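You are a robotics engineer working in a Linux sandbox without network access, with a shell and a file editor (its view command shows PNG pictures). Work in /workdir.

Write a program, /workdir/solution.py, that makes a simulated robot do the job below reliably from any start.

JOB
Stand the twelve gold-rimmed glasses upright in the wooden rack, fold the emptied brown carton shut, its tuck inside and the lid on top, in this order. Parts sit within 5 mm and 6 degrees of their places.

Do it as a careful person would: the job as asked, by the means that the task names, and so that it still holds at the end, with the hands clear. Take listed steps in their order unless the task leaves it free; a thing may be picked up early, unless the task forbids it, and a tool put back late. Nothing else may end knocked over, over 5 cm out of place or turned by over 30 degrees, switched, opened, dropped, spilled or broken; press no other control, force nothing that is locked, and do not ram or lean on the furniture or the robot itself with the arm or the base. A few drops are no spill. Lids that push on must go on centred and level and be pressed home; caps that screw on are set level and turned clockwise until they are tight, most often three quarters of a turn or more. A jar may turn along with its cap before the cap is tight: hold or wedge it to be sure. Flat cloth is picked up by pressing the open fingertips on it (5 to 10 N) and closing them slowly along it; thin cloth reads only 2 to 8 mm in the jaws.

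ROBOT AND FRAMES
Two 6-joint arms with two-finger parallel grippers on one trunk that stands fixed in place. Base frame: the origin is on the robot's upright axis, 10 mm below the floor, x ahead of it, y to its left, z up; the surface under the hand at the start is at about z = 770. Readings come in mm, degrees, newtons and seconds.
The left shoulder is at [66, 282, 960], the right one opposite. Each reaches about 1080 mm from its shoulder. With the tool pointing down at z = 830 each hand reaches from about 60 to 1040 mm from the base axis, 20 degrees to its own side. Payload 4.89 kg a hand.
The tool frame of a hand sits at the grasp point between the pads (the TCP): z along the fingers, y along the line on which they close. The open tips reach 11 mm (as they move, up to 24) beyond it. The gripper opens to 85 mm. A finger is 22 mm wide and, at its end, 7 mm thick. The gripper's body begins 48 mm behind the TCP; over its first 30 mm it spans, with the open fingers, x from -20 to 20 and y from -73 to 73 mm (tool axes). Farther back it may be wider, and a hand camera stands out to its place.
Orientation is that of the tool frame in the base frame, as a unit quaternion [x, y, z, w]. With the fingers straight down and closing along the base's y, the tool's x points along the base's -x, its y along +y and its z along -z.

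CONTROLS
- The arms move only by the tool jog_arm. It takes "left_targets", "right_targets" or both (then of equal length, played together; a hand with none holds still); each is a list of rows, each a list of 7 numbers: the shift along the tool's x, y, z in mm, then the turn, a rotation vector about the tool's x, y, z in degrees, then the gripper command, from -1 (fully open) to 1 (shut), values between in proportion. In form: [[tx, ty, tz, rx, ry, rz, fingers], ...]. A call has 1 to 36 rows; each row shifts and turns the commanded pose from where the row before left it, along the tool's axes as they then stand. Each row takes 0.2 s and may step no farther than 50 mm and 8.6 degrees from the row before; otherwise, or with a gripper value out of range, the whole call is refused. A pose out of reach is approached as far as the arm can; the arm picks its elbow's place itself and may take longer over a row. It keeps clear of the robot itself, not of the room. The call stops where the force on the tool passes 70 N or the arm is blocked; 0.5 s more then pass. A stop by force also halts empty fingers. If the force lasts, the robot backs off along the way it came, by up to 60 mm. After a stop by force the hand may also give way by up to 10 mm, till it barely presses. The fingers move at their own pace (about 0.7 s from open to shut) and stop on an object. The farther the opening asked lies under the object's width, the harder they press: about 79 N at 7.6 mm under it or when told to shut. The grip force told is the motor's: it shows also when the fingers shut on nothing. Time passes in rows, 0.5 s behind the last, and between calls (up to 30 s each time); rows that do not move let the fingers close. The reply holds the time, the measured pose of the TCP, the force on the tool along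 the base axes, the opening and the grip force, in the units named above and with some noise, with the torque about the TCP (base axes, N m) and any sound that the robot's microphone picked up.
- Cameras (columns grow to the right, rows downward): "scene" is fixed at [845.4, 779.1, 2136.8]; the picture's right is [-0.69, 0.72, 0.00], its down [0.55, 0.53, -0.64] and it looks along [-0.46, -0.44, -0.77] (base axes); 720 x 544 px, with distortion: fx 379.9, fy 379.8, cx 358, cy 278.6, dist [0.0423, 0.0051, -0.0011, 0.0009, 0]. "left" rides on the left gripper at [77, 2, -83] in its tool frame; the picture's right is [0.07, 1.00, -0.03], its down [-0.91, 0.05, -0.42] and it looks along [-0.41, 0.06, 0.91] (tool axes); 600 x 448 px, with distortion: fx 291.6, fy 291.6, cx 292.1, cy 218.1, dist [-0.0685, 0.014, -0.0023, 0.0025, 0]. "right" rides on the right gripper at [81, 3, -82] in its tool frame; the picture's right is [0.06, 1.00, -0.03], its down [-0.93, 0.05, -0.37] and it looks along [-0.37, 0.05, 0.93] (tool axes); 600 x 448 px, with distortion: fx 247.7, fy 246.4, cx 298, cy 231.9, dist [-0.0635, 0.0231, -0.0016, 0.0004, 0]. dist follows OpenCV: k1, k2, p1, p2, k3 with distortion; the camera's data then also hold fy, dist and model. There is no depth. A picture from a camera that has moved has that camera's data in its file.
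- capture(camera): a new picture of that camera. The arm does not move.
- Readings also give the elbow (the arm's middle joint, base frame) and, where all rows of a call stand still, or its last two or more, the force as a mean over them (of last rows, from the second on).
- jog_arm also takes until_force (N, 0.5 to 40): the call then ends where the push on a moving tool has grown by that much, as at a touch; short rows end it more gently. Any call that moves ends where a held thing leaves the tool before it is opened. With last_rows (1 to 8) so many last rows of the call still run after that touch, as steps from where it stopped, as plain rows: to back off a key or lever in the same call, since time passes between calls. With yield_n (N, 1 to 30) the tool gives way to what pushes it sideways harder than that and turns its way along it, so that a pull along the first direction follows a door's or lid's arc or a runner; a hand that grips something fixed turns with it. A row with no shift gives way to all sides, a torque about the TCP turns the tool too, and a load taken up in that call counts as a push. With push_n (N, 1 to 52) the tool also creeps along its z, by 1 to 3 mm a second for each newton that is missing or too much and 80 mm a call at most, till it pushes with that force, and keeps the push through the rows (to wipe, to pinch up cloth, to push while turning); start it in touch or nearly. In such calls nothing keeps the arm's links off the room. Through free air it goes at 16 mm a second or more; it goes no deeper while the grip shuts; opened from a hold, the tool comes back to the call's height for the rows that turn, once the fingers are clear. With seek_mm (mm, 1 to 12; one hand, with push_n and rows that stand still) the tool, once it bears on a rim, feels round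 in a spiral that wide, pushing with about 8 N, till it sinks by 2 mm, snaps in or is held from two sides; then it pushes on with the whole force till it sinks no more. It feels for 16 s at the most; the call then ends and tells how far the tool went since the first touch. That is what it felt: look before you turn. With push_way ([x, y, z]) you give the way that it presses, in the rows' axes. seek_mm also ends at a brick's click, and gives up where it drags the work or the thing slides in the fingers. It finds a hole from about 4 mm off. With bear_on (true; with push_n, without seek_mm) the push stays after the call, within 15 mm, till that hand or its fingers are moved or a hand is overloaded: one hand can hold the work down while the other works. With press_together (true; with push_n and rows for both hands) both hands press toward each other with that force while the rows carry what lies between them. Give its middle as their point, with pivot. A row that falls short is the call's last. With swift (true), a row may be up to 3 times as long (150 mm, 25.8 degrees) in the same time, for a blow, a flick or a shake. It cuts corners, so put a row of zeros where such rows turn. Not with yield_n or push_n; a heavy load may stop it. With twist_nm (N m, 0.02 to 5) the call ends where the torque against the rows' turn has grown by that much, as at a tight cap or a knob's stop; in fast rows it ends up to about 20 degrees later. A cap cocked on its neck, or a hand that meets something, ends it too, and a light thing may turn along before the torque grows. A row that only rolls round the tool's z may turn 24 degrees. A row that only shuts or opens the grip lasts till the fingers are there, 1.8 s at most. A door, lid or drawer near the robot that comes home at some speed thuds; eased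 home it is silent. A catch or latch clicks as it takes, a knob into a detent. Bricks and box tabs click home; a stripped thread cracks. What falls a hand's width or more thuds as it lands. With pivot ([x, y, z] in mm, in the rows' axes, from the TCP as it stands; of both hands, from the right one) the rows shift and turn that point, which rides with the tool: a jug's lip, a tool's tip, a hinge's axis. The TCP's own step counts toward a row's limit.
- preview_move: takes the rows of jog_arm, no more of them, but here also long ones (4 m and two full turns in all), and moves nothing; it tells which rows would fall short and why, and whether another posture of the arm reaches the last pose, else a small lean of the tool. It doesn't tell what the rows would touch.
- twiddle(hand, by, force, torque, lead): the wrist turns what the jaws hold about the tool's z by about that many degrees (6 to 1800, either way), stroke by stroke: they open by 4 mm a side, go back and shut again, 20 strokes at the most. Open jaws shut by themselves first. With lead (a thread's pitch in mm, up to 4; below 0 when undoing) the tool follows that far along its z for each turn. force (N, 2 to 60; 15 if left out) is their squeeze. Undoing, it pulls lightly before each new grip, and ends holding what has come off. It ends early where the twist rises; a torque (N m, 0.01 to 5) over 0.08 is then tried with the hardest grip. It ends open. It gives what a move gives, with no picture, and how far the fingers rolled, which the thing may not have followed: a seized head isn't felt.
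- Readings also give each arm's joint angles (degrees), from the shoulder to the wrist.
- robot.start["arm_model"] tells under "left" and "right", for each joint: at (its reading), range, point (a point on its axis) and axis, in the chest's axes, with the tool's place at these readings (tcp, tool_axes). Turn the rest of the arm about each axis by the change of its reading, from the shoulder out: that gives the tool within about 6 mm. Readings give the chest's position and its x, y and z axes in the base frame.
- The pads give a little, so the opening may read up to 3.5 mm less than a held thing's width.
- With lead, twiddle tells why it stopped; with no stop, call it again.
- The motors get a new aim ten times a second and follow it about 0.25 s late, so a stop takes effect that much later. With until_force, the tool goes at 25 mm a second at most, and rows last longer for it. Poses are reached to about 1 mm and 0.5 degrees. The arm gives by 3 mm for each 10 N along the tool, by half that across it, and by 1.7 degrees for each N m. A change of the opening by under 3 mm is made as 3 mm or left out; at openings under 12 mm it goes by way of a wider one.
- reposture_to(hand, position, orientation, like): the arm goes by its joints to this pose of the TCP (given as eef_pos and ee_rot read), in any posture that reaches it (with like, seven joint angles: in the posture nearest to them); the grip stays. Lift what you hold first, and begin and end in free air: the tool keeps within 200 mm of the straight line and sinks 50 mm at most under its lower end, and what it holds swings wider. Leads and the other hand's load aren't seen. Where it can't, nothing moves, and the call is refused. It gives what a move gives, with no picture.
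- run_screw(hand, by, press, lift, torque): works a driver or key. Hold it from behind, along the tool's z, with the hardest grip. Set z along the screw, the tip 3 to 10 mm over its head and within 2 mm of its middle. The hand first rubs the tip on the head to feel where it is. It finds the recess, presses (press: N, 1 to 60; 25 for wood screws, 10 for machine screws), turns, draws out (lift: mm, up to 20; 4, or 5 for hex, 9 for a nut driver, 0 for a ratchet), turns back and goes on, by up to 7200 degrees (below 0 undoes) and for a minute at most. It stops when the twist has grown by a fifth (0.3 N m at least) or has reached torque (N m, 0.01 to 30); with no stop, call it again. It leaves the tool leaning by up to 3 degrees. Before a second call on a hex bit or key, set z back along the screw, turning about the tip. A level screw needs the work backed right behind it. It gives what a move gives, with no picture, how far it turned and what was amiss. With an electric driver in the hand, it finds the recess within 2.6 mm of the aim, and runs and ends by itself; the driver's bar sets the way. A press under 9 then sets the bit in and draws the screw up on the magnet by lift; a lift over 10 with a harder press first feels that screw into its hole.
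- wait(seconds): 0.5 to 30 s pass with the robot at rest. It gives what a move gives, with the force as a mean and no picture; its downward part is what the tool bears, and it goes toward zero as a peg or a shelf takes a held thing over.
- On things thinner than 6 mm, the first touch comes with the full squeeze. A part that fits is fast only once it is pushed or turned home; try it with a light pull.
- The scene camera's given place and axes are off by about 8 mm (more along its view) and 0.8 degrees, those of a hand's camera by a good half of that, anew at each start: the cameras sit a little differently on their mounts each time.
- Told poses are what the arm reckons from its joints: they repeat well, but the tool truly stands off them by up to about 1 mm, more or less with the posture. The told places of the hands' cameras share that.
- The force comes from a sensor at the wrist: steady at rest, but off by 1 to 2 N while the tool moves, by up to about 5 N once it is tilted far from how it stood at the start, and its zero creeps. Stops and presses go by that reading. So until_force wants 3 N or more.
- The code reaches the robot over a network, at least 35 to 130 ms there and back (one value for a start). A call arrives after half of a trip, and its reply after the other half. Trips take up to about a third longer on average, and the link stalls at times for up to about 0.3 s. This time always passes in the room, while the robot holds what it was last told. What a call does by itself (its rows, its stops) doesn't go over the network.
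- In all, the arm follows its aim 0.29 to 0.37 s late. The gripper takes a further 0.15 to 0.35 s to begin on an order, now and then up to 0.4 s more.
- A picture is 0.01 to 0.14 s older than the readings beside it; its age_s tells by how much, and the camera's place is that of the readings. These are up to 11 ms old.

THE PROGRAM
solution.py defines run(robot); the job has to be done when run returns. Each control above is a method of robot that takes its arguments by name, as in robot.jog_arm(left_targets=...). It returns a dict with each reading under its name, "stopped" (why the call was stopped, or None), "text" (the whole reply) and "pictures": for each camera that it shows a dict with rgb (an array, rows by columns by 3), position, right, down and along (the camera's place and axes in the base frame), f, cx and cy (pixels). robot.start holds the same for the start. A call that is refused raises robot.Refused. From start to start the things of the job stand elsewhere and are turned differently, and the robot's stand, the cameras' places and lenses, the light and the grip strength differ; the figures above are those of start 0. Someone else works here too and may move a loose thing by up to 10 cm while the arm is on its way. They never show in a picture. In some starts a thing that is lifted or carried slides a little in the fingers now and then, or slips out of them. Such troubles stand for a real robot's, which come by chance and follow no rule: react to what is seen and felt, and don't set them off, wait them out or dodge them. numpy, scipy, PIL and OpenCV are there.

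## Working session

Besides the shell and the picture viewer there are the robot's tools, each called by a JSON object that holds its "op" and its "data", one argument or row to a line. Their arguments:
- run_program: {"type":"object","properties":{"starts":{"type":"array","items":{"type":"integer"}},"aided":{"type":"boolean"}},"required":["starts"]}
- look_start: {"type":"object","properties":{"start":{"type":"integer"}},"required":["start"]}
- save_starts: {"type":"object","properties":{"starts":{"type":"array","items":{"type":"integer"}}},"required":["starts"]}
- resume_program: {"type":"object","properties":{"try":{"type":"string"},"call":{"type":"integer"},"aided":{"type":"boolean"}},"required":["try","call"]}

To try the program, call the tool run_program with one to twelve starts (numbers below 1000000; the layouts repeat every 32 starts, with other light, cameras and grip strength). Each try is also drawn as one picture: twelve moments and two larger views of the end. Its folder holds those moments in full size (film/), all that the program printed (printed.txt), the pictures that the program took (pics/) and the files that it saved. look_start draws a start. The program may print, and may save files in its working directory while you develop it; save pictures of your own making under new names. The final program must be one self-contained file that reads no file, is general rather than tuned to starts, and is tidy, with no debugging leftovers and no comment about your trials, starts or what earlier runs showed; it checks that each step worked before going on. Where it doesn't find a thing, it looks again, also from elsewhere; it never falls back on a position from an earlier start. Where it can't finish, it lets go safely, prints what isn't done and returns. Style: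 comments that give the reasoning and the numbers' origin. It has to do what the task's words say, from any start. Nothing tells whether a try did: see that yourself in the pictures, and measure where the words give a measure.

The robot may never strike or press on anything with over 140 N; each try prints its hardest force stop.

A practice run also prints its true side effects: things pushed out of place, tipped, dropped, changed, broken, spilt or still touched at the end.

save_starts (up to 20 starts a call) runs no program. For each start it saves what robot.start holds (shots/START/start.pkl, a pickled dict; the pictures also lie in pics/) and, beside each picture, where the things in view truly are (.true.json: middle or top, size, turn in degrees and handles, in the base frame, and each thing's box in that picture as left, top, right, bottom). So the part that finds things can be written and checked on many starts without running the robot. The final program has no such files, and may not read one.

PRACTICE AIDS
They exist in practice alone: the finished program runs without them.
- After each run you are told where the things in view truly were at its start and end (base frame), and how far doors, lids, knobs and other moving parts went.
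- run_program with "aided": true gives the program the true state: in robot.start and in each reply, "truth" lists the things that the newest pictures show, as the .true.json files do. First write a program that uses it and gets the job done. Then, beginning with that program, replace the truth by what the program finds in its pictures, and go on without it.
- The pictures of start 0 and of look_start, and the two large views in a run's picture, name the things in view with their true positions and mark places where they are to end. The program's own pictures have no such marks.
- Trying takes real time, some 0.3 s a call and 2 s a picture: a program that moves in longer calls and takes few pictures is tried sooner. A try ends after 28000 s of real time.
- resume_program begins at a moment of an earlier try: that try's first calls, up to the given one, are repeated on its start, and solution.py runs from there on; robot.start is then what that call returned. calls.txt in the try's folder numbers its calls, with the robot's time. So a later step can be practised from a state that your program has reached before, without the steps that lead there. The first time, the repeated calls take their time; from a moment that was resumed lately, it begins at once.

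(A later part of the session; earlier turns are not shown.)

```bash
cd /workdir && cat src/d_hands.py src/e_scene.py
```

```text
# -------------------------------------------------------------------------------------- moving

# The corners of the shut fingertips, in the tool's axes.
FINGERTIPS = np.array([[i * x, j * y, z] for x, y, z in ((11, 6.5, 24), (7.5, 13.5, 18))
                       for i in (-1, 1) for j in (-1, 1)])


def angles(tool):
    """An orientation as its lean from straight down (about x and y) and its twist.

    Moves that are straight in these angles never wind the wrist past its half turn.
    """
    axis = np.cross(-Z, tool[:, 2])
    sine = np.linalg.norm(axis)
    lean = axis / max(sine, 1e-9) * np.degrees(np.arctan2(sine, -tool[2, 2]))
    twist = turn(-lean) @ tool @ DOWN.T
    return np.array([lean[0], lean[1], np.degrees(np.arctan2(twist[1, 0], twist[0, 0]))])


def oriented(lean_x, lean_y, twist):
    return turn([lean_x, lean_y, 0]) @ rz(twist) @ DOWN


def leaning(heading, lean):
    """Fingers that point down and toward a heading, with the camera on their upper side."""
    return rz(heading + 180) @ ry(lean) @ DOWN


class Load:
    """What a hand holds: a point and an axis of it in the tool's axes, and the opening that frees it.

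    For a glass these are the rim's middle and the way from foot to rim.
    """

    def __init__(self, hand, point, axis, free, name="glass"):
        place, tool = hand.measured()
        self.point, self.axis, self.free, self.name = (point - place) @ tool, axis @ tool, free, name

    def slant(self):
        """The lean of the tool at which the axis points straight down."""
        return np.degrees(np.arctan2(-self.axis[0], self.axis[2]))


class Link:
    """The robot with its latest readings and its two hands."""

    def __init__(self, robot):
        self.robot, self.reply = robot, dict(robot.start)
        self.left = Hand(self, "left", [500, 300, TABLE + 230], DOWN)
        self.right = Hand(self, "right", [420, -320, TABLE + 230], rz(-90) @ DOWN)
        self.moved_last = self.left

    def call(self, control, **arguments):
        try:
            self.reply.update(getattr(self.robot, control)(**arguments))
        except self.robot.Refused as refusal:
            raise Trouble(f"a move was refused: {refusal}") from refusal
        return self.reply


class Hand:
    """Gathers moves to poses in the base frame as rows, and plays them in as few calls as it can."""

    def __init__(self, link, side, *rest):
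        self.link, self.side, self.rest = link, side, rest
        self.rows, self.mount, self.load = [], np.zeros(6), None
        self.gap = float(self.read("finger_gap"))
        self.settle()
        start = link.reply
        picture = start["pictures"][side]
        self.eye = (picture["position"] - self.place) @ self.tool
        self.lens = self.tool.T @ np.column_stack([picture[k] for k in ("right", "down", "along")])
        self.shoulder = np.add(start["chest position"], start["arm_model"][side]["point"][0])

    def read(self, name):
        return np.array(self.link.reply[f"{self.side}_{name}"], float)

    def measured(self):
        return self.read("eef_pos"), Rotation.from_quat(self.read("ee_rot")).as_matrix()

    def settle(self):
        """Plans on from the measured pose, which takes the arm's error out of short moves."""
        self.place, self.tool = self.measured()
        return self

    def spare(self, place, tool=DOWN):
        """By how much the arm is short of being stretched at a pose, less 12 mm to be safe.

        By the arm model, upper arm and forearm make 817 mm. The wrist lies 255 mm behind the TCP,
        133 mm beside their plane and 100 mm from their end, square to the tool.
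        """
        wrist = place - 255 * tool[:, 2] - self.shoulder
        out = np.sqrt(wrist[:2] @ wrist[:2] - 133**2)
        offset = 100 * unit([-tool[2, 2], tool[:2, 2] @ unit(wrist[:2])])
        return 817 - np.linalg.norm([out, wrist[2]] - offset) - 12

    def to(self, place, tool=None, gap=None, step=45, swing=8):
        """Adds a straight move, in rows of at most step mm and swing degrees."""
        self.gap = self.gap if gap is None else gap
        first, last = angles(self.tool), angles(self.tool if tool is None else tool)
        shift = place - self.place
        for count in itertools.count(max(1, int(np.ceil(np.linalg.norm(shift) / step)))):
            tools = [oriented(*a) for a in np.linspace(first, last, count + 1)]
            turns = Rotation.from_matrix([a.T @ b for a, b in zip(tools, tools[1:])]).as_rotvec(degrees=True)
            if np.linalg.norm(turns, axis=1).max() <= swing:
                break
        fingers = np.clip(1 - self.gap / 42.5, -1, 1)
        self.rows += [np.r_[shift @ a / count, b, fingers].tolist() for a, b in zip(tools, turns)]
        self.place, self.tool = self.place + shift, tools[-1]
        return self

    def by(self, shift, **how):
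        return self.to(self.place + shift, **how)

    def rise(self, height, **how):
        return self.by(max(height - self.place[2], 0) * Z, **how)

    def over(self, place, height, tool=None, gap=None, step=45):
        """Adds a move up to a height, and on that level to above a place."""
        return self.rise(height, step=step).to(at_height(place, height), tool, gap, step)

    def pause(self, rows=1):
        for _ in range(rows):
            self.to(self.place)
        return self

    def fingers(self, gap):
        return self.to(self.place, gap=gap)

    def park(self):
        return self.rise(TABLE + 170).to(*self.rest)

    def aim(self, target, distance, tool):
        """Adds a move that shows a point in the upper part of the picture, clear of the fingers."""
        place = target - tool @ (self.eye + distance * self.lens @ unit([0, -0.22, 1]))
        inward = unit(at_height(self.shoulder - place, 0))
        return self.to(place + max(20 - self.spare(place, tool), 0) * inward, tool)

    def go(self, **options):
        """Plays the gathered rows. Returns whether a touch that was asked for ended them."""
        rows, self.rows, self.link.moved_last = self.rows, [], self
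        for first in range(0, len(rows), 36):
            part = rows[first:first + 36]
            reply = self.link.call("jog_arm", **{f"{self.side}_targets": part}, **options)
            why = reply["stopped"] or ("a pose was out of reach" if "out of reach" in reply["text"] else "")
            if why:
                row = re.search(r"row (\d+)", why)
                self.gap = 42.5 * (1 - part[min(int(row[1]), len(part)) - 1 if row else -1][6])
                self.link.left.settle()  # A stop resets what both hands were told.
                self.link.right.settle()
                if "as much as was asked" in why:
                    return True
                raise Trouble(why)
        return False

    def arrive(self):
        self.go()
        return self.settle()

    def feel(self, shift, force=4, step=3):
        """Moves slowly until something is touched; returns whether it was."""
        self.go()
        return self.by(shift, step=step).go(until_force=force)

    def grip(self, gap):
        """Drives the fingers toward an opening; returns the one at which they stop."""
        self.fingers(gap).go()
        return float(self.read("finger_gap"))

    def holds(self):
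        """Whether a load keeps the fingers short of the opening that they were told."""
        return self.load is not None and (self.read("finger_gap") - self.gap) * np.sign(self.load.free - self.gap) > 1

    def release(self):
        self.grip(self.load.free)
        self.load = None

    def bear_down(self, force):
        """Presses straight down, and goes on doing so until this hand is next moved."""
        self.go()
        self.pause(6).go(push_n=force, push_way=(-Z @ self.tool).tolist(), bear_on=True)

    def lowest(self):
        """The measured height of the shut fingertips."""
        place, tool = self.measured()
        return place[2] + np.min(FINGERTIPS @ tool[2])

    def look(self):
        """Ends the gathered moves, in free air, and takes a picture once the hand is still."""
        if self.rows:
            self.pause().go()
        picture = self.link.call("capture", camera=self.side)["pictures"][self.side]
        self.settle()
        return View(picture, self.mount, self.place, self.tool, float(self.read("finger_gap")))
# ------------------------------------------------------------------- keeping track of the things


class Scene:
    """Where rack and carton stand."""

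    def __init__(self, link):
        self.left, self.right = link.left, link.right
        self.rack = self.carton = self.size = self.table = None
        self.home = None  # Where the rack is to stand while it is filled.

    def survey(self):
        """Finds rack and carton, their size and the table's height, and sets the cameras right."""
        for _ in range(3):
            views = self.discover()
            # Twists far apart tell a mount's error from a thing's place; the leans give the height.
            for hand, target, poses in (
                    (self.left, (self.rack.place + self.carton.place) / 2, ((0, -5), (90, 15), (-70, 5), (-150, 30))),
                    (self.right, self.rack.place, ((-90, 15), (0, -10), (70, 5), (150, 30)))):
                views += [hand.aim(target + 35 * Z, 290, rz(twist) @ ry(lean) @ DOWN).look() for twist, lean in poses]
                hand.park().go()
            sightings = []
            for view, thing in itertools.product(views, (self.rack, self.carton)):
                if view.sees(thing.edges()[0]).mean() > 0.5:
                    sizes = thing.size * np.linspace(0.96, 1.04, 5)
                    found = search(view, type(thing), thing.place, 200, [thing.yaw], sizes)
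                    if refine(view, found, free_size=True) > 0.5 and apart(found.place, thing.place) < 30:
                        sightings.append((view, thing, match(view, found, 1.5)))
            mounts = self.left.mount, self.right.mount
            if all(sum(view.mount is mount for view, _, _ in sightings) >= 4 for mount in mounts):
                error = adjust(sightings, self.rack, self.carton, mounts)
                if error < 0.4 and all(agreement(view, thing) > 0.4 for view, thing, _ in sightings):
                    self.size, self.table = self.rack.size, self.rack.place[2]
                    return
            for mount in mounts:  # The views disagree, as when a thing was moved meanwhile.
                mount[:] = 0
        raise Trouble("the views of rack and carton do not agree")

    def discover(self):
        """Looks over the table from 46 cm until both things are found; returns the views."""
        views, found = [], {}
        for hand, spot in ((self.left, (730, 100)), (self.right, (700, -100)), (self.left, (620, 280)),
                           (self.right, (600, -280)), (self.left, (830, 150)), (self.right, (830, 0))):
            other = self.right if hand is self.left else self.left
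            other.park().go()
            middle = np.array([*spot, TABLE], float)
            views.append(hand.aim(middle, 460, DOWN).look())
            for kind in {Rack, Carton} - set(found):
                thing = search(views[-1], kind, middle, 400, np.arange(-50, 51, 2), np.arange(0.88, 1.13, 0.03))
                if refine(views[-1], thing, free_size=True) > 0.55 and views[-1].sees(thing.edges()[0]).mean() > 0.7:
                    found[kind] = thing
            if len(found) == 2 and len(views) >= 2:
                self.rack, self.carton = found[Rack], found[Carton]
                self.right.park().go()
                return views
        raise Trouble("rack and carton were not both found")

    @staticmethod
    def sight(view, thing, swing):
        """A thing as it now shows within 15 cm and swing degrees of where it was, or None."""
        found = search(view, type(thing), thing.place, 300, thing.yaw + np.arange(-swing, swing + 1, 2), [thing.size])
        return found if refine(view, found) > 0.4 and view.sees(found.edges()[0]).mean() > 0.4 else None

    @staticmethod
    def moved(a, b):
        return np.linalg.norm(a.corners() - b.corners(), axis=1).max()

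    def follow(self, view, thing, limit=np.inf):
        """Takes a thing's place from a view, if it shows within a limit of the old; returns whether it did."""
        found = self.sight(view, thing, 10)
        if not found or self.moved(found, thing) > limit:
            return False
        thing.place, thing.yaw = found.place, found.yaw
        return True

    def yard(self):
        """Spots on the free table, 45 mm before the rack's right half and 70 mm apart."""
        racks = [rack for rack in (self.home, self.rack) if rack.place[2] == self.table]
        nearest = min(racks, key=lambda rack: rack.place[0])
        return nearest.at([[-RACK_HALF[0] - 45, -30 - 70 * k / self.size, 0] for k in range(3)])

    def locate(self, hand, thing, tool=None):
        """Finds a thing again from well above it, if need be from further places; returns the view."""
        tool = hand.tool if tool is None else tool
        hand.rise(thing.place[2] + 170)
        for x, y, distance in ((0, 0, 320), (-60, 0, 400), (0, 90, 400), (0, -90, 400), (80, 0, 400)):
            view = hand.aim(thing.place + [x, y, 20], distance, tool).look()
            found = self.sight(view, thing, 44)
            if found:
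                thing.place, thing.yaw = found.place, found.yaw
                return view
        raise Trouble(f"the {thing.name} was not found again")

    def approach(self, hand, thing, pose):
        """Goes to a pose that depends on a thing, and follows if that was moved; returns the view from there."""
        for _ in range(4):
            view = hand.to(*pose()).look()
            if self.follow(view, thing, 6):
                return view
            before = copy.deepcopy(thing)
            self.locate(hand, thing)
            if self.moved(before, thing) < 3:  # It was only hidden from close by.
                return hand.to(*pose()).look()
        raise Trouble(f"the {thing.name} does not stay put")
```

```bash
cd /workdir && cat src/f_glasses.py
```

```text
# --------------------------------------------------------------------------------- the glasses

STANDING = 0.72  # A glass can be taken from inside up to a tilt of 44 degrees; this is its cosine.
# Three rounds of views, as the tool's twist and lean; they see a place from up to 37 degrees off plumb.
LOOKS = (((90, -15), (0, -15), (0, 20), (-90, -15)), ((-45, -25), (-45, 25), (45, 25), (45, -25)),
         ((70, 0), (20, -25), (-20, -25), (-70, 0)))


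class Glasses:
    """Knows where each glass is, and moves them between carton, rack and table.

    A glass is struck off these lists when work on it begins, so after any trouble it is looked for anew.
    """

    def __init__(self, scene):
        self.scene, self.left, self.right = scene, scene.left, scene.right
        self.rack, self.carton, self.size = scene.rack, scene.carton, scene.size
        self.height = GLASS_HEIGHT * self.size
        self.upright, self.upturned = [], []  # Seats in the carton.
        self.racked = set()  # Seats in the rack.
        self.loose = []  # Rim and axis of those that are anywhere else.

    def seated(self, seat):
        """Where the rim of a glass is that stands in a pocket."""
        return self.rack.at(pocket(seat) + (GLASS_HEIGHT - POCKET_DEPTH) * Z)

    def clear(self):
        """The height of a hand whose glass passes 16 mm over those in the rack."""
        return self.seated(SEATS[0])[2] + self.height + 16

    def sort(self):
        """Tells upright glasses from upturned ones: only theirs is a rim level with the dividers."""
        views = [self.scene.locate(self.left, self.carton, rz(self.carton.yaw + twist) @ ry(lean) @ DOWN)
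                 for twist, lean in ((40, 8), (0, 0), (-40, 8))]
        for seat in SEATS:
            plain = np.mean([find_rim(view, self.carton.at(cell(seat)), self.size, 3)[2] for view in views])
            (self.upright if plain > 0.8 else self.upturned).append(seat)  # A rim that shows whole scores 1.

    def shares(self, for_left):
        """The free pockets for the left hand (so many nearest to it) and for the right, farthest first."""
        def farthest(hand, seats):
            return sorted(seats, key=lambda seat: hand.spare(self.seated(seat)))

        free = farthest(self.left, set(SEATS) - self.racked)
        split = len(free) - for_left
        return free[split:], farthest(self.right, free[:split])

    def take_from_inside(self, hand, view, rim, axis=Z):
        """Lifts an upright glass clear of its neighbours by spreading the fingers 30 mm inside it."""
        rim, _, plain = find_rim(view, rim, self.size, 12, axis)
        if plain < PLAIN:
            raise Trouble("a glass is not where it was")
        tool = turn(np.degrees(np.cross(Z, axis))) @ hand.tool
        hand.to(rim + 29 * axis, tool).arrive().to(rim + 28 * axis, tool)
        if hand.feel(-34 * axis, step=5):
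            raise Trouble("the fingers did not get into a glass")
        hand.grip(GLASS_RIM * self.size - 28)  # The fingers' backs meet the wall 4 mm short of this.
        hand.load = Load(hand, rim, axis, 0)
        if not hand.holds():
            raise Trouble("the fingers found no glass")
        hand.by((self.height + 22) * Z, step=12)

    def stand_in_rack(self, hand, tool):
        """Lowers the held glass into a free pocket; tool is an orientation in which it hangs upright."""
        lefts, rights = self.shares(len(self.upright) + (hand is self.left))
        seat = (lefts if hand is self.left else rights)[0]
        tool = turn(np.degrees(np.cross(tool @ hand.load.axis, Z))) @ tool
        hold = tool @ hand.load.point
        hand.rise(self.clear() - hold[2], step=20)
        self.scene.approach(hand, self.rack, lambda: (at_height(self.seated(seat), self.clear()) - hold, tool))
        home = self.seated(seat) - hold
        if hand.to(at_height(home, hand.place[2]), tool).feel(home + 17 * Z - hand.place, force=6, step=5):
            raise Trouble("a glass met something over its pocket")
        hand.settle()
        # A foot has 3 mm of play in its pocket, so tries 4 mm apart can't pass it by.
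        for shift in np.vstack([np.zeros(3), 4 * around(6)]):
            if not hand.to(at_height(home + shift, hand.place[2]), tool).feel(home + shift - 10 * Z - hand.place):
                raise Trouble("no glass met the pocket's floor")
            if hand.place[2] < home[2] + 4.5:
                break
            hand.by(12 * Z)
        else:
            raise Trouble("a glass did not go into its pocket")
        hand.release()
        view = hand.by(45 * Z, step=15).by(40 * Z).look()
        self.scene.follow(view, self.rack)
        if not self.stands(view, seat):
            raise Trouble("a glass does not stand in its pocket")
        self.racked.add(seat)

    def stands(self, view, seat):
        """Whether a rim shows over a pocket; one whose foot rode on the edge would be 12 mm off."""
        rim, _, plain = find_rim(view, self.seated(seat), self.size, 8)
        return plain > PLAIN and apart(rim, self.seated(seat)) < 6

    def put_down(self, hand):
        """Sets the held glass on the free table, upright, upturned or lying as is nearest to the hold."""
        load = hand.load
        spot = next(spot for spot in self.scene.yard() if all(apart(spot, rim) > 65 for rim, _ in self.loose))
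        tool = leaning(self.scene.home.yaw - 90, (load.slant() + 45) % 90 - 45)
        hold = tool @ load.point
        hand.over(spot - hold, self.clear() - hold[2], tool, step=25).to(spot - hold + (self.height + 15) * Z, step=20)
        if not hand.feel(-(self.height + 25) * Z, step=4):
            raise Trouble("no glass met the table")
        hand.release()
        rim = hand.place + hold
        hand.by(45 * Z, step=15).rise(self.clear())
        return rim, tool @ load.axis

    def rack_upright(self):
        seat = self.upright.pop()
        hand, tool = self.left, rz(self.carton.yaw) @ DOWN
        hand.rise(self.clear() - 10)
        view = self.scene.approach(hand, self.carton, lambda: (self.carton.at(cell(seat)) + 70 * Z, tool, 3))
        self.take_from_inside(hand, view, self.carton.at(cell(seat)))
        self.stand_in_rack(hand, tool)

    def make_room(self, seat):
        """Shifts an upturned glass to where the fingers fit round it; returns its top there, in the carton's axes.

        In its cell only the corners are free, and only for the fingertips' own corners. That weak
        hold takes it to the middle of a double cell, or else out onto the open front wall.
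        """
        hand, carton, width = self.left, self.carton, GLASS_FOOT * self.size

        def above(local, height):
            tool = leaning(carton.yaw - 44, 45)
            return carton.at(local) + height * Z - tool @ [-11, 0, tip(width)], tool

        start = cell(seat)
        hand.rise(self.clear() - 10).to(*above(start, 60), width + 4)
        self.scene.approach(hand, carton, lambda: above(start, 35))
        depth = 11 * self.size + 4
        hand.to(*above(start, 3)).by(-8 * Z, step=4).fingers(width + 0.3).to(*above(start, -depth), step=3.1)
        # A small wiggle lets the fingers slide off the dividers' edges, on which they bear with some 10 N.
        for shift in (X, -2 * X, X + Y, -2 * Y, Y):
            hand.by(1.5 * rz(carton.yaw - 44) @ shift)
        if hand.go(until_force=30) or abs(hand.grip(width - 6) / self.size - 38) > 1.4:  # The pads give by 1 mm.
            hand.fingers(width + 5).go()
            raise Trouble("the fingertips missed an upturned glass")
        hand.load = Load(hand, carton.at(start) - self.height * Z, -Z, width + 5)
        if seat[0] < 2 and (1 - seat[0], seat[1]) not in self.upturned + self.upright:
            end, lift = cell((0.5, seat[1])), 3
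        else:
            end, lift = np.array([-120, -CELL_WIDTH / 2, CARTON_TOP]), self.height + 11
        hand.to(hand.measured()[0] + lift * Z, step=12).pause().by(carton.at(end) - carton.at(start), step=12).pause()
        if hand.feel((1 - lift) * Z, force=12, step=5) and hand.place[2] > above(end, 5 - depth)[0][2] + 8:
            raise Trouble("something lies before the carton")
        hand.release()
        hand.by(15 * Z)
        return end

    def take_by_foot(self, top, axis=-Z):
        """Lifts a free upturned glass with the left hand, by the upper 22 mm."""
        hand, heading, width = self.left, self.carton.yaw - 85, GLASS_FOOT * self.size
        tool = turn(np.degrees(np.cross(-Z, axis))) @ leaning(heading, 30)
        place = top - tool @ [-11, 0, tip(width)] - 5 * rz(heading) @ X
        if hand.to(place - 10 * axis, tool, width + 14).feel(32 * axis, force=12, step=5):
            raise Trouble("the fingers did not get round an upturned glass")
        hand.grip(width - 5)
        hand.load = Load(hand, top + self.height * axis, axis, width + 14)
        if not hand.holds():
            raise Trouble("the fingers missed an upturned glass")
        hand.by((self.height + 20) * Z, step=15)

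    def hand_over(self):
        """Passes a glass, lying nearly level, from the left hand at its foot to the right at its rim.

        This is done over the free table. The glass points 5 degrees up and the right hand 25 down,
        which keeps both wrists well above the table.
        """
        left, right = self.left, self.right
        front = min(self.scene.yard()[0][0] + 45, self.carton.corners()[:, 0].min())
        meeting = np.array([max(front - 80, 440), -12, self.scene.table + 105])  # Open fingers span 73 mm a side.
        left.over(meeting + 50 * Y, max(left.place[2], self.clear() - 10))
        for lean in (-60, -95):
            tool = leaning(90, min(left.load.slant() + lean, 0))
            left.to(meeting - tool @ left.load.point, tool)
        left.arrive()
        rim, axis = left.place + left.tool @ left.load.point, left.tool @ left.load.axis
        tool = leaning(90, 65)
        view = right.to(rim - 60 * tool[:, 2], tool, 60).look()
        seen, seen_axis, plain = find_rim(view, rim, self.size, 14, axis, held=True)
        if plain > PLAIN and np.linalg.norm(np.cross(seen - rim, unit(rim - view.frame()[0]))) > 4:
            rim, axis = seen, seen_axis  # It has slid in the fingers.
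        width = GLASS_RIM * self.size
        right.to(rim - 45 * tool[:, 2], tool).to(rim - 5 * tool[:, 2], step=15).grip(width - 8)
        right.load = Load(right, rim, axis, width + 8)
        right.load.point[1] = right.load.axis[1] = 0  # The jaws centre it.
        if not right.holds():
            raise Trouble("the right hand missed the glass")
        left.release()
        left.by(-50 * left.tool[:, 2]).to(*left.rest).go()
        right.to(meeting + [0, -20, 60], rz(-90) @ ry(-20) @ DOWN)

    def turn_into_rack(self):
        self.hand_over()
        # Turned 45 degrees to the rack, the fingers open between the neighbouring glasses.
        self.stand_in_rack(self.right, rz(self.rack.yaw + 45) @ ry(-20) @ DOWN)
        self.right.park().go()

    def rack_upturned(self):
        self.take_by_foot(self.carton.at(self.make_room(self.upturned.pop(0))))
        self.turn_into_rack()

    def take_by_side(self, rim, axis):
        """Lifts a lying glass from above with the left hand, 16 mm from its foot."""
        hand, free = self.left, GLASS_RIM * self.size + 16
        tool = leaning(np.degrees(np.arctan2(-axis[1], -axis[0])), -max(np.degrees(np.arcsin(axis[2])), 0))
        if not -160 < angles(tool)[2] < 120:  # The wrist doesn't roll so far.
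            tool = tool @ rz(180)
        place = rim - (self.height - 16) * axis - 9 * tool[:, 2]  # The tips end 6 mm over its ground.
        hand.over(place, max(self.clear(), place[2] + 60), tool, free).to(place - 50 * tool[:, 2])
        if hand.feel(50 * tool[:, 2], step=4) and hand.by(2 * Z).place[2] > place[2] + 8:
            raise Trouble("the fingers did not get round a lying glass")
        hand.grip(GLASS_FOOT * self.size - 5)
        hand.load = Load(hand, rim, axis, free)
        hand.load.point[1] = hand.load.axis[1] = 0  # The jaws centre it.
        if not hand.holds():
            raise Trouble("the fingers missed a lying glass")
        hand.rise(self.clear(), step=15)

    def rack_loose(self):
        rim, axis = self.loose.pop()
        if axis[2] > STANDING:
            hand = self.right if self.right.spare(rim + 90 * Z) > 0 else self.left
            tool = rz(self.rack.yaw) @ DOWN
            view = hand.over(rim, max(self.clear(), rim[2] + 70), tool, 3).to(rim + 70 * Z).look()
            self.take_from_inside(hand, view, rim, axis)
            self.stand_in_rack(hand, tool)
            hand.park().go()
            return
        if axis[2] < -0.95:
            self.left.over(rim, max(self.clear(), rim[2] + self.height + 50), leaning(self.carton.yaw - 85, 30))
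            self.take_by_foot(rim - self.height * axis, axis)
        else:
            self.take_by_side(rim, axis)
            if self.left.load.slant() < 0:  # The camera would be in the right hand's way.
                self.look_for_one(self.left, self.put_down(self.left)[0])
                return
        self.turn_into_rack()

    def missing(self):
        return len(SEATS) - len(self.upright) - len(self.upturned) - len(self.racked) - len(self.loose)

    def middles(self):
        """The middles of all the glasses on the lists."""
        tops = [self.carton.at(cell(seat)) for seat in self.upright + self.upturned]
        tops += [self.seated(seat) for seat in self.racked]
        return [end - self.height / 2 * axis for end, axis in [(top, Z) for top in tops] + self.loose]

    def look_for_one(self, hand, area):
        """Puts a glass on the lists if one shows within 14 cm of a point, and fresh views of it agree."""
        steps = np.arange(-140, 141, 5)
        table = (at_height(area, self.scene.table) + steps[:, None, None] * X + steps[:, None] * Y).reshape(-1, 3)
        # It may also lie on the rack or on the carton, or have sunk some way between the dividers.
        grounds = np.vstack([table] + [table[thing.covers(table)] * [1, 1, 0] + thing.at((thing.top - sunk) * Z) * Z
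                                       for thing, sunk in ((self.rack, 3), (self.carton, 3), (self.carton, 15))])
        views, guesses, target = [], [], at_height(area, self.scene.table + 30)
        for looks, like in zip(LOOKS, (np.inf, LIKE, 0.7 * LIKE)):
            hand.rise(self.clear() + 70, gap=0)
            views += [hand.aim(target, 310, rz(twist) @ ry(lean) @ DOWN).look() for twist, lean in looks]
            pose, score = find_glass(views, grounds, self.middles(), self.size, guesses)
            middle, axis = pose[:3], pose[3:]
            if apart(middle, target) < 10 and score > like:
                break
            guesses, target = guesses + [pose], at_height(middle, target[2])
        else:
            return False
        axis = np.sign(axis[2]) * Z if abs(axis[2]) > 0.99 else axis
        seat = min(SEATS, key=lambda seat: apart(self.carton.at(cell(seat)), middle))
        if abs(axis[2]) == 1 and np.linalg.norm(self.carton.at(cell(seat)) - middle - self.height / 2 * Z) < 8:
            (self.upright if axis[2] > 0 else self.upturned).insert(0, seat)
        else:
            self.loose.append((middle + self.height / 2 * axis, axis))
        return True

    def count_racked(self):
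        views = [self.scene.locate(self.right, self.rack, rz(self.rack.yaw + twist) @ DOWN) for twist in (-30, 30)]
        self.racked = {seat for seat in SEATS if any(self.stands(view, seat) for view in views)}
        self.right.park().go()
```

```bash
cd /workdir && cat src/g_carton.py
```

```text
# ---------------------------------------------------------------------------------- the carton

FRONT_CREASE, BACK_CREASE = np.array([-CARTON_HALF[0], 0, 2]), np.array([CARTON_HALF[0], 0, 2])
RAISED = 35  # The front is let go at this angle, where its spring is too weak to tip the carton.
WIDE_OPEN = 162  # With the back wall flat the lid's crease keeps it at about 155 degrees.
LID_HOLD = 75  # The v at which the left hand holds the lid: far left, to leave room for the rack.


def ray(angle):
    """A direction square to the creases, in the carton's axes: 0 is toward the robot, 90 up."""
    return ry(angle) @ -X


class Folder:
    """Pulls and folds the carton."""

    def __init__(self, scene):
        self.scene, self.left, self.right = scene, scene.left, scene.right
        self.carton, self.size = scene.carton, scene.size

    def touching(self, tool, local, outward):
        """The pose in which the shut fingertips touch a point of a face; tool is in the carton's axes."""
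        middle = tip(0) * tool[:, 2]
        foremost = np.min((FINGERTIPS @ tool.T - middle) @ outward)
        yaw = rz(self.carton.yaw)
        return self.carton.at(local) - yaw @ (middle + foremost * outward), yaw @ tool

    def pinching(self, angle):
        """The pose that holds the tuck's left tab square to wall and flap, these raised by an angle."""
        crease = self.carton.at(FRONT_CREASE + (FRONT_WALL + FLAP) * ray(angle) + 1.5 * CELL_WIDTH * Y)
        tool = rz(self.carton.yaw) @ ry(angle) @ rz(-90) @ DOWN
        return crease - (tip(0) + 7) * tool[:, 2], tool

    def pinch(self):
        """Takes hold of the tuck with the left hand, which also bends it square."""
        hand, carton = self.left, self.carton
        hand.rise(self.scene.table + 170)
        self.scene.approach(hand, carton, lambda: (carton.at([-130, 50, 190]), self.pinching(0)[1], 40))
        place, tool = self.pinching(0)
        hand.to(place + 30 * Z, tool).arrive().to(place + 25 * Z, tool).to(place, step=12)
        hand.load = Load(hand, place, Z, 14, "tuck")
        if not 0.7 < hand.grip(0) < 4:  # The squeezed card reads 1.5 mm.
            raise Trouble("the fingers missed the tuck")

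    def pull(self, shift):
        self.carton.place = self.carton.place + shift
        self.left.to(*self.pinching(3), step=10, swing=2).pause(2).go()

    def press(self, hand, height, part):
        """Bears on a part that should then lie at a height; under 15 N the fingers give by some 2 mm."""
        hand.bear_down(15)
        if abs(hand.lowest() + 2 - self.carton.at(height * Z)[2]) > 5:
            raise Trouble(f"the {part} does not lie flat")

    def pin(self, hand, tool, viewpoint, v):
        """Holds the carton down where two dividers cross; empty, it tips sooner than its creases bend."""
        if not self.scene.follow(hand.to(*self.touching(tool, viewpoint, Z), 0).look(), self.carton, 15):
            raise Trouble("the carton did not stay in place")
        hand.to(*self.touching(tool, [26, v, CARTON_TOP + 30], Z)).by(-27 * self.size * Z, step=15)
        self.press(hand, CARTON_TOP, "carton")

    def propping(self, angle, clear=2):
        """The right fingertips under the front, raised by an angle; they flatten with it.

        They begin 19 mm from the flap's end and slide to 13 mm past its crease, so the wall rises first.
        """
        along = np.interp(angle, (RAISED, 75, 90, 180), (34, 10, 10, 29))
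        sideways = np.interp(angle, (120, 180), (30, 38))  # At 30 the wrist passes between trunk and left arm.
        forward = np.interp(angle, (RAISED, 75, 120, 180), (46, 30, 30, 15))
        outward = ray(angle - 90)
        local = FRONT_CREASE + FRONT_WALL * ray(min(angle, 90)) + along * ray(angle) + clear * outward - 25 * Y
        return self.touching(oriented(sideways, -forward, -15), local, outward)

    def raise_front(self):
        """Lifts the front by the pinched tuck until the right hand can prop it from below."""
        left, right = self.left, self.right
        self.pin(right, oriented(35, 0, 0), [10, -60, 180], -CELL_WIDTH)
        for angle in np.linspace(4, RAISED, 9):
            left.to(*self.pinching(angle))
        left.go()
        place, tool = self.propping(RAISED, 12)  # A touch would bend the tuck while that is pinched.
        before = place + 50 * rz(self.carton.yaw) @ ray(RAISED)
        right.over(before, self.carton.at(155 * Z)[2], tool).arrive().to(before, tool).to(place, tool, step=15).go()
        left.release()
        left.by(-35 * left.tool[:, 2], step=12).go()

    def fold_flap(self):
        right = self.right
        self.pin(self.left, rz(-90) @ DOWN, [0, 50, 180], 0)
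        for angle in np.linspace(RAISED, 180, 108):
            right.to(*self.propping(angle))
        self.press(right, FLAP_TOP, "flap")

    def behind_lid(self, angle):
        """The left fingertips behind the lid, 27 mm from its end, when it is raised by an angle.

        The open back stands anywhere from half up to flat. This path starts behind the flat one,
        stands the lid up, and then folds the wall with it, so it gathers the back wherever it is.
        """
        wall = min(angle, 90)
        local = BACK_CREASE + BACK_WALL * ray(90 + wall) + LID * ray(angle) - 27 * ray(wall) + LID_HOLD * Y
        return self.touching(rx(np.interp(angle, (20, 70), (-25, 0))) @ rz(-90) @ DOWN, local, ray(wall + 90))

    def fold_lid(self):
        left, carton = self.left, self.carton
        clear = carton.at(200 * Z)[2] + 30
        place, tool = self.behind_lid(WIDE_OPEN)
        left.rise(clear).arrive().over(place, clear, tool).to(place + 100 * Z, step=25)
        if left.feel(-100 * Z, force=6, step=5):
            raise Trouble("something is in the way behind the lid")
        for angle in np.linspace(WIDE_OPEN, 2, 108):
            left.to(*self.behind_lid(angle))
        self.press(left, LID_TOP, "lid")
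        self.right.by(40 * Z, step=10)
        for twist in (0, 25, -25):
            tool = rz(carton.yaw) @ oriented(25, 0, twist)
            view = self.right.aim(carton.at([0, -20, LID_TOP]), 290, tool).look()
            found = self.scene.sight(view, ShutCarton(carton.place, carton.yaw, carton.size), 6)
            if found and agreement(view, found, found.front, reach=5) > 0.5:
                carton.place, carton.yaw = found.place, found.yaw
                return
        raise Trouble("the flap did not stay under the lid")

    def stays_shut(self):
        """Whether the front's top edge still shows in its place, on the strip that the rack leaves free."""
        shut = ShutCarton(self.carton.place, self.carton.yaw, self.size)
        strip = shut.front & (shut.points[:, 1] > LID_HOLD - 20)
        views = [self.left.aim(shut.at([-60, LID_HOLD, LID_TOP]), 260, rz(shut.yaw) @ oriented(-15, 0, twist)).look()
                 for twist in (0, -25)]
        self.left.park().go()
        return any(agreement(view, shut, strip, reach=5) > 0.5 for view in views)
```

```bash
cd /workdir && cat src/h_job.py src/z_debug.py build.py ed.py
```

```text
# ------------------------------------------------------------------------------------- the job

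MIDDLE = [(1, 1), (1, 2)]  # The wall between these pockets is the rack's only handle.


class Job:
    """The steps in their order. Each takes up from the state that is known, so it can follow a recovery."""

    def __init__(self, link):
        self.link, self.left, self.right = link, link.left, link.right
        self.scene = Scene(link)
        self.glasses = self.folder = self.fold_before = None
        self.shut = False  # Folded, and held so by the left hand or the rack.
        self.holding_lid = self.weighted = False

    def find(self):
        scene = self.scene
        scene.survey()
        glasses = Glasses(scene)
        glasses.sort()
        shares = tuple(zip((self.left, self.right), glasses.shares(len(glasses.upright))))
        shift = self.nearer(lambda shift: all(hand.spare(at_height(glasses.seated(seat), glasses.clear()) + shift) > 0
                                              for hand, seats in shares for seat in seats))
        scene.home = Rack(scene.rack.place + shift, scene.rack.yaw, scene.size)
        # Folding needs room: the right wrist from the jug behind the rack, the left hand behind the
        # lid, where only the place that the lid has left is sure to be free.
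        self.fold_before = min(scene.rack.place[0] - 40, scene.carton.place[0] - 130)
        self.glasses, self.folder = glasses, Folder(scene)

    def nearer(self, enough):
        """The shortest shift toward the robot, along the carton's side, that is enough."""
        for distance in range(0, 330, 10):
            shift = distance * rz(self.scene.carton.yaw) @ -X
            if enough(shift):
                break
        return shift

    def beside_rack(self, limit):
        """The shift sideways, up to a limit, that leaves 20 mm between the carton's track and the rack."""
        carton = self.scene.carton
        room = -(carton.local(self.scene.rack.corners())[:, 1].max() + CARTON_HALF[1]) * carton.size
        return np.clip(20 - room, -limit, limit) * rz(carton.yaw) @ Y

    def take_rack(self):
        """Grips the rack with the right hand; glasses in its middle pockets wait on the table meanwhile."""
        scene, glasses, hand, rack = self.scene, self.glasses, self.right, self.scene.rack
        hand.rise(glasses.clear())
        for seat in sorted(glasses.racked & set(MIDDLE)):
            view = scene.approach(hand, rack, lambda: (glasses.seated(seat) + 75 * Z, rz(rack.yaw) @ DOWN, 3))
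            glasses.racked.remove(seat)
            glasses.take_from_inside(hand, view, glasses.seated(seat))
            glasses.loose.append(glasses.put_down(hand))
        gap = 44 * rack.size
        scene.approach(hand, rack, lambda: (rack.at(140 * Z), rz(rack.yaw) @ DOWN, gap))
        hand.to(rack.at(RACK_TOP * Z) + (tip(gap) + 70) * Z, rz(rack.yaw) @ DOWN)
        if not hand.feel(-65 * Z, step=10):
            hand.feel(-22 * Z, step=2)
        if abs(hand.place[2] - tip(gap) - rack.at((RACK_TOP - POCKET_DEPTH) * Z)[2]) > 4:
            raise Trouble("the fingers did not get into the rack's pockets")
        if abs(hand.by(2 * Z).grip(0) - 23.6 * rack.size) > 4:  # The wall's width at the pads' edges.
            hand.grip(gap)
            raise Trouble("the fingers missed the rack")
        hand.load = Load(hand, rack.place, Z, gap, "rack")

    def set_rack(self, goal):
        """Lowers the held rack to a place, until some 12 N show that it rests there, and lets go."""
        hand, rack = self.right, self.scene.rack
        tool = rz(goal.yaw) @ DOWN
        place = goal.place - tool @ hand.load.point
        hand.to(at_height(place, hand.place[2]), tool, step=10, swing=4).arrive()
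        if not hand.feel(place - 10 * Z - hand.place, force=12, step=2) or abs(hand.place[2] - place[2]) > 4:
            raise Trouble("the rack did not come to rest")
        hand.release()
        hand.rise(goal.place[2] + 140, step=15).go()
        rack.place, rack.yaw = goal.place.copy(), goal.yaw

    def bring_in_reach(self):
        scene, glasses = self.scene, self.glasses

        def carton_shift():
            return self.nearer(lambda shift: all(
                self.left.spare(scene.carton.at(cell(seat)) + (glasses.height + 16) * Z + shift) > 0
                for seat in glasses.upright + glasses.upturned))

        if carton_shift().any():
            self.folder.pinch()
            self.folder.pull(carton_shift() - 10 * X + self.beside_rack(40))
            self.left.to(*self.folder.pinching(0)).release()
            scene.locate(self.left, scene.carton, DOWN)
        if scene.moved(scene.rack, scene.home) > 9 and not self.weighted:
            self.left.park().go()
            self.take_rack()
            self.right.by(8 * Z, step=2)
            self.set_rack(scene.home)
            self.right.park().go()

    def unpack(self):
        glasses = self.glasses
        while len(glasses.racked) < len(SEATS):
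            if glasses.missing():
                raise Trouble("a glass was not found")
            if glasses.loose:
                glasses.rack_loose()
                continue
            self.bring_in_reach()
            if glasses.upright:
                glasses.rack_upright()
            else:
                glasses.rack_upturned()

    def rack_on_lid(self):
        """The rack as it is to stand: across the carton, 10 mm beside the left hand's fingers."""
        carton = self.scene.carton
        place = carton.at([-20, LID_HOLD - RACK_HALF[0] - 20 / carton.size, LID_TOP])
        return Rack(place, carton.yaw + 90, carton.size)

    def fold(self):
        carton, folder = self.scene.carton, self.folder

        def enough(shift):
            shift = shift + self.beside_rack(120)
            poses = ((self.right, self.rack_on_lid().at([0, -31, 150]), DOWN),
                     (self.left, *folder.pinching(RAISED)), (self.left, *folder.behind_lid(WIDE_OPEN)))
            return carton.place[0] + shift[0] < self.fold_before and all(
                hand.spare(place + shift, tool) > (0 if hand is self.right else 30) for hand, place, tool in poses)

        folder.pinch()
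        # The right hand only gets under a front that doesn't point left, so the pull also turns it.
        carton.yaw = max(carton.yaw, 0)
        folder.pull(self.nearer(enough) + self.beside_rack(120))
        folder.raise_front()
        folder.fold_flap()
        folder.fold_lid()
        self.shut = self.holding_lid = True

    def weigh_down(self):
        """Stands the rack on the lid. It turns 80 mm nearer, clear of the jug, and comes in from the side."""
        hand, carton, goal = self.right, self.scene.carton, self.rack_on_lid()
        self.take_rack()
        hand.by(12 * Z, step=3).rise(goal.place[2] + hand.load.point[2] + 22, step=8)
        hand.by(80 * rz(carton.yaw) @ -X, step=10).to(hand.place, rz(goal.yaw) @ DOWN, swing=4)
        hand.to(carton.at(carton.local(hand.place) * [1, 0, 1] + carton.local(goal.place) * Y), step=10)
        self.set_rack(goal)
        self.weighted = True

    def leave_lid(self):
        way = rz(self.scene.carton.yaw)
        self.holding_lid = False
        self.left.by(way @ [0, 10, 20], step=4).by(way @ [0, 70, 40]).park().go()

    def work(self):
        if not self.glasses:
            self.find()
        glasses = self.glasses
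        if not self.shut:
            self.unpack()
            self.fold()
        if not self.weighted:
            self.weigh_down()
        if self.holding_lid:
            while glasses.loose and glasses.loose[-1][1][2] > STANDING:
                glasses.rack_loose()
            self.leave_lid()
        self.unpack()
        glasses.count_racked()
        if glasses.missing():
            raise Trouble("not all glasses stand in the rack")
        self.shut = self.folder.stays_shut()

    def free(self, hand):
        """Puts down what a hand holds and takes it out of the way."""
        hand.rows = []
        hand.settle()
        if hand.holds() and hand.load.name == "glass":
            self.glasses.put_down(hand)
        elif hand.holds() and hand.load.name == "rack":
            hand.by(8 * Z, step=2)
            self.set_rack(self.scene.home)
        else:
            if hand.load:
                hand.release()
            hand.by(-40 * hand.tool[:, 2], step=10)
        hand.park().go()

    def free_hands(self):
        """Frees both hands, an empty one first; one that holds the lid stays."""
        hands = [self.right] if self.holding_lid else [self.right, self.left]
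        hemmed_in = []
        for hand in sorted(hands, key=lambda hand: (hand.holds(), hand is not self.link.moved_last)):
            try:
                self.free(hand)
            except Trouble:
                hemmed_in.append(hand)
        for hand in hemmed_in:  # The other arm has made way by now.
            self.free(hand)

    def recover(self):
        """Frees the hands and finds out anew where everything is, beginning where a glass was last."""
        scene, glasses = self.scene, self.glasses
        last = self.link.moved_last.measured()[0]
        self.free_hands()
        if not glasses:
            return
        glasses.loose = []
        glasses.count_racked()
        if not self.shut:
            scene.locate(self.left, scene.carton, DOWN)
            self.left.park().go()
        for area in (last, scene.yard()[0], scene.carton.at(-40 * X), scene.home.at(-60 * Y), scene.carton.at(-260 * X)):
            hand = self.left if area[1] > 0 and not self.holding_lid else self.right
            if glasses.missing() > 0:
                while glasses.look_for_one(hand, area) and glasses.missing() > 0:
                    pass
                hand.park().go()
        if glasses.missing():
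            raise Trouble("a glass was not found")

    def undone(self):
        """What is left of the job, in words."""
        left = len(SEATS) - (len(self.glasses.racked) if self.glasses else 0)
        parts = [f"{left} of the glasses are not in the rack"] if left else []
        return parts if self.shut and self.weighted else parts + ["the carton is not shut"]

    def give_up(self):
        if self.holding_lid:
            with contextlib.suppress(Trouble):
                self.free(self.right)
            with contextlib.suppress(Trouble):
                self.leave_lid()
        with contextlib.suppress(Trouble):
            self.free_hands()


def run(robot):
    """Does the job; after a trouble it takes stock and goes on, unless it is the fourth at the same stage."""
    job = Job(Link(robot))
    stages = []
    while True:
        try:
            if stages:
                job.recover()
            job.work()
            break
        except Trouble as trouble:
            print("Trouble:", trouble)
            stages.append(job.undone())
            if stages.count(stages[-1]) == 4:
                job.give_up()
                break
    print("Not done: " + "; ".join(job.undone()) if job.undone() else "Done.")
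# ---- development only
import pickle, sys, traceback, time as _time
np.set_printoptions(precision=1, suppress=True, linewidth=250)
_LOG = open('log.txt', 'w')
def log(*a): print(*a, file=_LOG, flush=True)
_N = {'call': 0, 'pic': 0, 'truth': {}, 'job': None}
def _where():
    return '<'.join(f'{f.name}' for f in traceback.extract_stack()[::-1] if f.name[0] not in '_<' and f.filename == _where.__code__.co_filename and f.name not in ('run', 'go'))[:60]
_call0 = Link.call
def _call(self, control, **kw):
    r = _call0(self, control, **kw); _N['call'] += 1
    h = kw.get('camera') or ('left' if 'left_targets' in kw else 'right')
    if control == 'capture':
        _N['truth'] = r.get('truth', []); _N['pic'] += 1; hand = getattr(self, h, None); sc = _N['job'].scene
        pic = dict(r['pictures'][h]); pic['rgb'] = cv2.imencode('.png', pic['rgb'])[1]
        pickle.dump({'pic': pic, 'truth': r.get('truth', []), 'last': {k: v for k, v in r.items() if k not in ('pictures', 'truth')}, 'mount': hand and hand.mount.copy(),
                     'known': _N['job'].glasses and _N['job'].glasses.middles(), 'things': [t and (t.place.copy(), t.yaw, t.size) for t in (sc.rack, sc.carton)]}, open(f"cap{_N['pic']:03d}_{h}.pkl", 'wb'))
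        log(f"c{_N['call']} CAP {_N['pic']} {h} {_where()}", ' '.join((f"{t['name'].split()[-2][0]}{t['name'].split()[-1]}={t['now']}" if 'now' in t else f"C{t['centre']}{t['yaw']}/{t['tilt']}".replace('.0','').replace(' ','')) for t in r.get('truth', []) if t['name'].startswith('brown')))
    elif control == 'jog_arm':
        hand = getattr(self, h)
        log(f"c{_N['call']}  {h[0]} t{r['t']:.0f} {_where()}", hand.read('eef_pos'), 'e', hand.read('eef_pos') - hand.place, 'F', hand.read('force'), 'gap', r[h + '_finger_gap'], (r['stopped'] or '')[:90], r.pop('heard', ''), 'REACH' if 'out of reach' in r['text'] else '')
    return r
Link.call = _call
def _show(x):
    if isinstance(x, Thing): return f'{x.name}{x.place} {x.yaw:.1f} {x.size:.3f}'
    if isinstance(x, Hand): return x.side
    if isinstance(x, (float, np.floating)): return f'{x:.2f}'
    if isinstance(x, (tuple, list)) and len(x) < 13: return '(' + ' '.join(map(_show, x)) + ')'
    return str(x) if isinstance(x, (np.ndarray, int, bool, np.bool_, type(None))) and np.size(x) < 13 else '.'
def _spy(f, name, out):
    def _w(*a, **k):
        r = f(*a, **k); log('    ' + name, out(r, *a, **k)); return r
    return _w
refine = _spy(refine, 'fit', lambda r, v, t, **k: f'{_show(t)} q{r:.2f} seen{v.sees(t.edges()[0]).mean():.2f}')
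adjust = _spy(adjust, 'adjust', lambda r, s, a, b, m: f'{r:.2f} n{len(s)} {_show(a)} {_show(b)} {m} {[round(agreement(v, t), 2) for v, t, _ in s]}'.replace('np.float64', ''))
find_rim = _spy(find_rim, 'rim', lambda r, v, c, s, sp, axis=Z, **k: f'{_where()[:24]} at {c} off {r[0] - c} tilt {np.degrees(r[1] - axis)} q{r[2]:.2f}')
find_glass = _spy(find_glass, 'glass', lambda r, v, *a: f"n{len(v)} {r[0][:3]} {r[0][3:] * 100} q{r[1]:.2f} true " + str(min(((round(np.linalg.norm(t['centre'] - r[0][:3])), t['tilt']) for t in _N['truth'] if 'shot' in t['name']), default=0)))
Hand.lowest = _spy(Hand.lowest, 'lowest', lambda r, h: f"{(r - _N['job'].scene.table) / _N['job'].scene.size:.1f}")
_init0 = Job.__init__
def _init(self, link): _N['job'] = self; _init0(self, link)
Job.__init__ = _init
def _plain(o): return {k: v for k, v in vars(o).items() if not isinstance(v, (Hand, Link, Scene, Thing, Glasses, Folder, Load))}
def _state():
    j = _N['job']; s = j.scene
    return {n: _plain(o) for n, o in dict(job=j, scene=s, left=j.left, right=j.right, rack=s.rack, carton=s.carton, home=s.home, glasses=j.glasses, folder=j.folder).items()}
def _mark(cls, name):
    f = getattr(cls, name)
    def _w(self, *a, **k):
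        log(f"== {name} {_show(a)} after call {_N['call']}")
        pickle.dump(_state(), open(f"state{_N['call']:04d}.pkl", 'wb'))
        try: return f(self, *a, **k)
        except Trouble as t: log('!! TROUBLE', name, repr(t)); raise
    setattr(cls, name, _w)
for _c, _ns in ((Job, 'fold weigh_down take_rack recover'), (Glasses, 'rack_upright rack_upturned rack_loose'), (Folder, 'raise_front fold_flap fold_lid')):
    for _n in _ns.split(): _mark(_c, _n)
def watch():
    g0 = Hand.go
    def go(s, **k):
        had = bool(s.rows); r = g0(s, **k)
        if had and watch.on: s.link.call("capture", camera="right"); s.link.call("capture", camera="left")
        return r
    Hand.go = go; watch.on = True
def _restore(robot, state, call):
    start = dict(robot.start); start['pictures'] = {h: robot.capture(camera=h)['pictures'][h] for h in ('left', 'right')}
    start['arm_model'] = {'left': {'point': [[60, 420, 0]]}, 'right': {'point': [[60, -420, 0]]}}; start.setdefault('chest position', [0, 0, 960])
    class _R:
        def __getattr__(s, n): return start if n == 'start' else getattr(robot, n)
    j = Job(Link(_R())); s = j.scene; s.rack = Rack(Z, 0, 1); s.home = Rack(Z, 0, 1); vars(s.home).update(copy.deepcopy(state.get('home', state['rack']))); s.carton = Carton(Z, 0, 1); _N['call'] = call + 2
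    for n, o in dict(job=j, scene=s, left=j.left, right=j.right, rack=s.rack, carton=s.carton).items(): vars(o).update(state[n])
    j.glasses, j.folder = Glasses(s), Folder(s); vars(j.glasses).update(state['glasses']); vars(j.folder).update(state['folder'])
    j.left.rows = []; j.right.rows = []; j.left.settle(); j.right.settle()
    return j
# usage: build.py [final | dev | resume RUN CALL 'python statements using job']
import sys,glob,pickle
mode=sys.argv[1] if len(sys.argv)>1 else 'dev'
parts=sorted(glob.glob('/workdir/src/[a-y]_*.py'))+([] if mode=='final' else ['/workdir/src/z_debug.py'])
s='\n\n'.join(open(p).read() for p in parts)
if mode=='resume':
    run,call,code=sys.argv[2],int(sys.argv[3]),sys.argv[4]
    st=open(f'/workdir/runs/{run}/state{call:04d}.pkl','rb').read()
    body='\n'.join('        '+l for l in code.split('\n'))
    s+=f'\ndef run(robot):\n    job=_restore(robot,pickle.loads({st!r}),{call})\n    try:\n{body}\n    except Trouble as t: print("Trouble",t)\n'
if mode=='dev' and len(sys.argv)>2: s+='\n'+open(sys.argv[2]).read()
compile(s,'solution.py','exec'); open('/workdir/solution.py','w').write(s)
def sub(f,*pairs):
    import glob
    p=glob.glob(f'/workdir/src/{f}_*.py')[0]; s=open(p).read()
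    for a,b in zip(pairs[::2],pairs[1::2]):
        assert a in s,(f,a[:70]); s=s.replace(a,b)
    open(p,'w').write(s)
```

```bash
cd /workdir && cat tl.sh tr.sh t37.py t38.py; grep -n "^==" runs/084_start66/log.txt | tail -12; ./tr.sh 084_start66 "== fold " 0 50 220
```

```text
# usage: tl.sh run pattern [width]: log from the last match of pattern on
f=runs/$1/log.txt; n=$(grep -n "$2" $f | tail -1 | cut -d: -f1); tail -n +$n $f | sed -E 's/  */ /g; s/\[ /[/g; s/ \]/]/g; s/([a-z_]+<[a-z_]+)<[a-z_<]*/\1/; s/stopped in row/row/; s/\((left|right) hand\): the force on the tool chan.*/touch/; s/ tilt \[-?0. -?0. -?0.\]//' | grep -v "TROUBLE \(unpack\|fold \|weigh\)" | cut -c1-${3:-150}
# usage: tr.sh run pattern before after [width]: log round the first match
f=runs/$1/log.txt; n=$(grep -n "$2" $f | head -1 | cut -d: -f1); a=$((n-$3)); [ $a -lt 1 ] && a=1
sed -n "$a,$((n+$4))p" $f | grep -v "rim stands<count" | sed -E 's/  */ /g; s/\[ /[/g; s/ \]/]/g; s/([a-z_]+<[a-z_]+)<[a-z_<]*/\1/; s/stopped in row/row/; s/\((left|right) hand\): the force on the tool chan.*/touch/; s/ tilt \[-?0. -?0. -?0.\]//' | grep -v "TROUBLE \(unpack\|fold \|weigh\)" | cut -c1-${5:-150}
import glob,pickle,json
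for f in sorted(glob.glob('/workdir/src/[a-h]_*.py')): exec(open(f).read())
np.set_printoptions(precision=0,suppress=True,linewidth=200)
class R: pass
class Stop(Exception): pass
def planned(s):
    T={}
    for c in ['scene','left','right']:
        for t in json.load(open(f'/workdir/shots/{s}/pics/000_{c}.true.json'))['things']: T[t['name']]=t
    c=T['brown carton']; r=T['wooden glass rack']; sc=r['size'][0]/255; z0=r['foot_top_z'][0]
    R.start=pickle.load(open(f'shots/{s}/start.pkl','rb')); j=Job(Link(R)); S=j.scene
    S.rack,S.carton,S.size,S.table=Rack([*r['centre'][:2],z0],r['yaw']%180-90,sc),Carton([*c['centre'][:2],z0],c['yaw']%180-90,sc),sc,z0
    C0=copy.deepcopy(S.carton)
    Scene.survey=lambda s:None; Glasses.sort=lambda g:g.upright.extend(SEATS[1::2]); j.find(); S.rack.place=S.home.place
    Folder.pinch=lambda f:None
    def pull(f,shift): f.carton.place=f.carton.place+shift; raise Stop
    Folder.pull=pull
    try: j.fold()
    except Stop: pass
    return j,C0,T
if __name__=='__main__':
  for s in range(32):
    j,C0,T=planned(s); C=j.scene.carton; p,t=j.folder.behind_lid(WIDE_OPEN); q,t2=j.folder.propping(RAISED,12)
    if s==0: print(list(T))
    b=q+rz(C.yaw)@(45*ray(RAISED)-40*Y)
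    print(s,C0.place[:2],round(C0.yaw),'->',C.place[:2],round(C.yaw),'lid pt in old',C0.local(p)[:2],'wrist',b-255*t2[:,2])
from t37 import *
import t37
for s in range(32):
    j,C0,T=planned(s); C=j.scene.carton; p,t=j.folder.behind_lid(WIDE_OPEN); q,t2=j.folder.propping(RAISED,12); K=j.scene.rack
    b=q+rz(C.yaw)@(45*ray(RAISED)-40*Y)
    tab=np.array([-200,77,0]); out=np.vstack([np.linspace([-200,v,0],[147,v,0],60) for v in (-104,104)])
    vm,gap=0,1e9
    for f in np.linspace(0,1,21):
        yaw=C0.yaw+f*(C.yaw-C0.yaw); P=C0.at(tab)*(1-f)+f*C.at(tab); D=Carton(P-C.size*rz(yaw)@tab,yaw,C.size)
        vm=max(vm,C0.local(D.at(out))[:,1].max()); gap=min(gap,(np.abs(K.local(D.at(out))[:,:2])-RACK_HALF).max(1).min())
    k=T.get('kitchen scale')
    if C0.yaw<-5 or s in (9,17): print(s,round(C0.yaw),'->',C.place[:2],'lid',C0.local(p)[:2],'wrist',b-255*t2[:,2],'vmax %.0f rackgap %.0f'%(vm,gap),k and (C0.local(np.array(k['centre']))[:2],k['size'][:2]))
285:== rack_upturned () after call 175
318:== rack_upturned () after call 202
351:== rack_upturned () after call 229
389:== rack_upturned () after call 260
422:== fold () after call 287
429:== raise_front () after call 292
441:== fold_flap () after call 301
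453:== fold_lid () after call 309
465:== weigh_down () after call 318
466:== take_rack () after call 318
502:== rack_loose () after call 348
523:== rack_loose () after call 364bash: ./tr.sh: Permission denied
```

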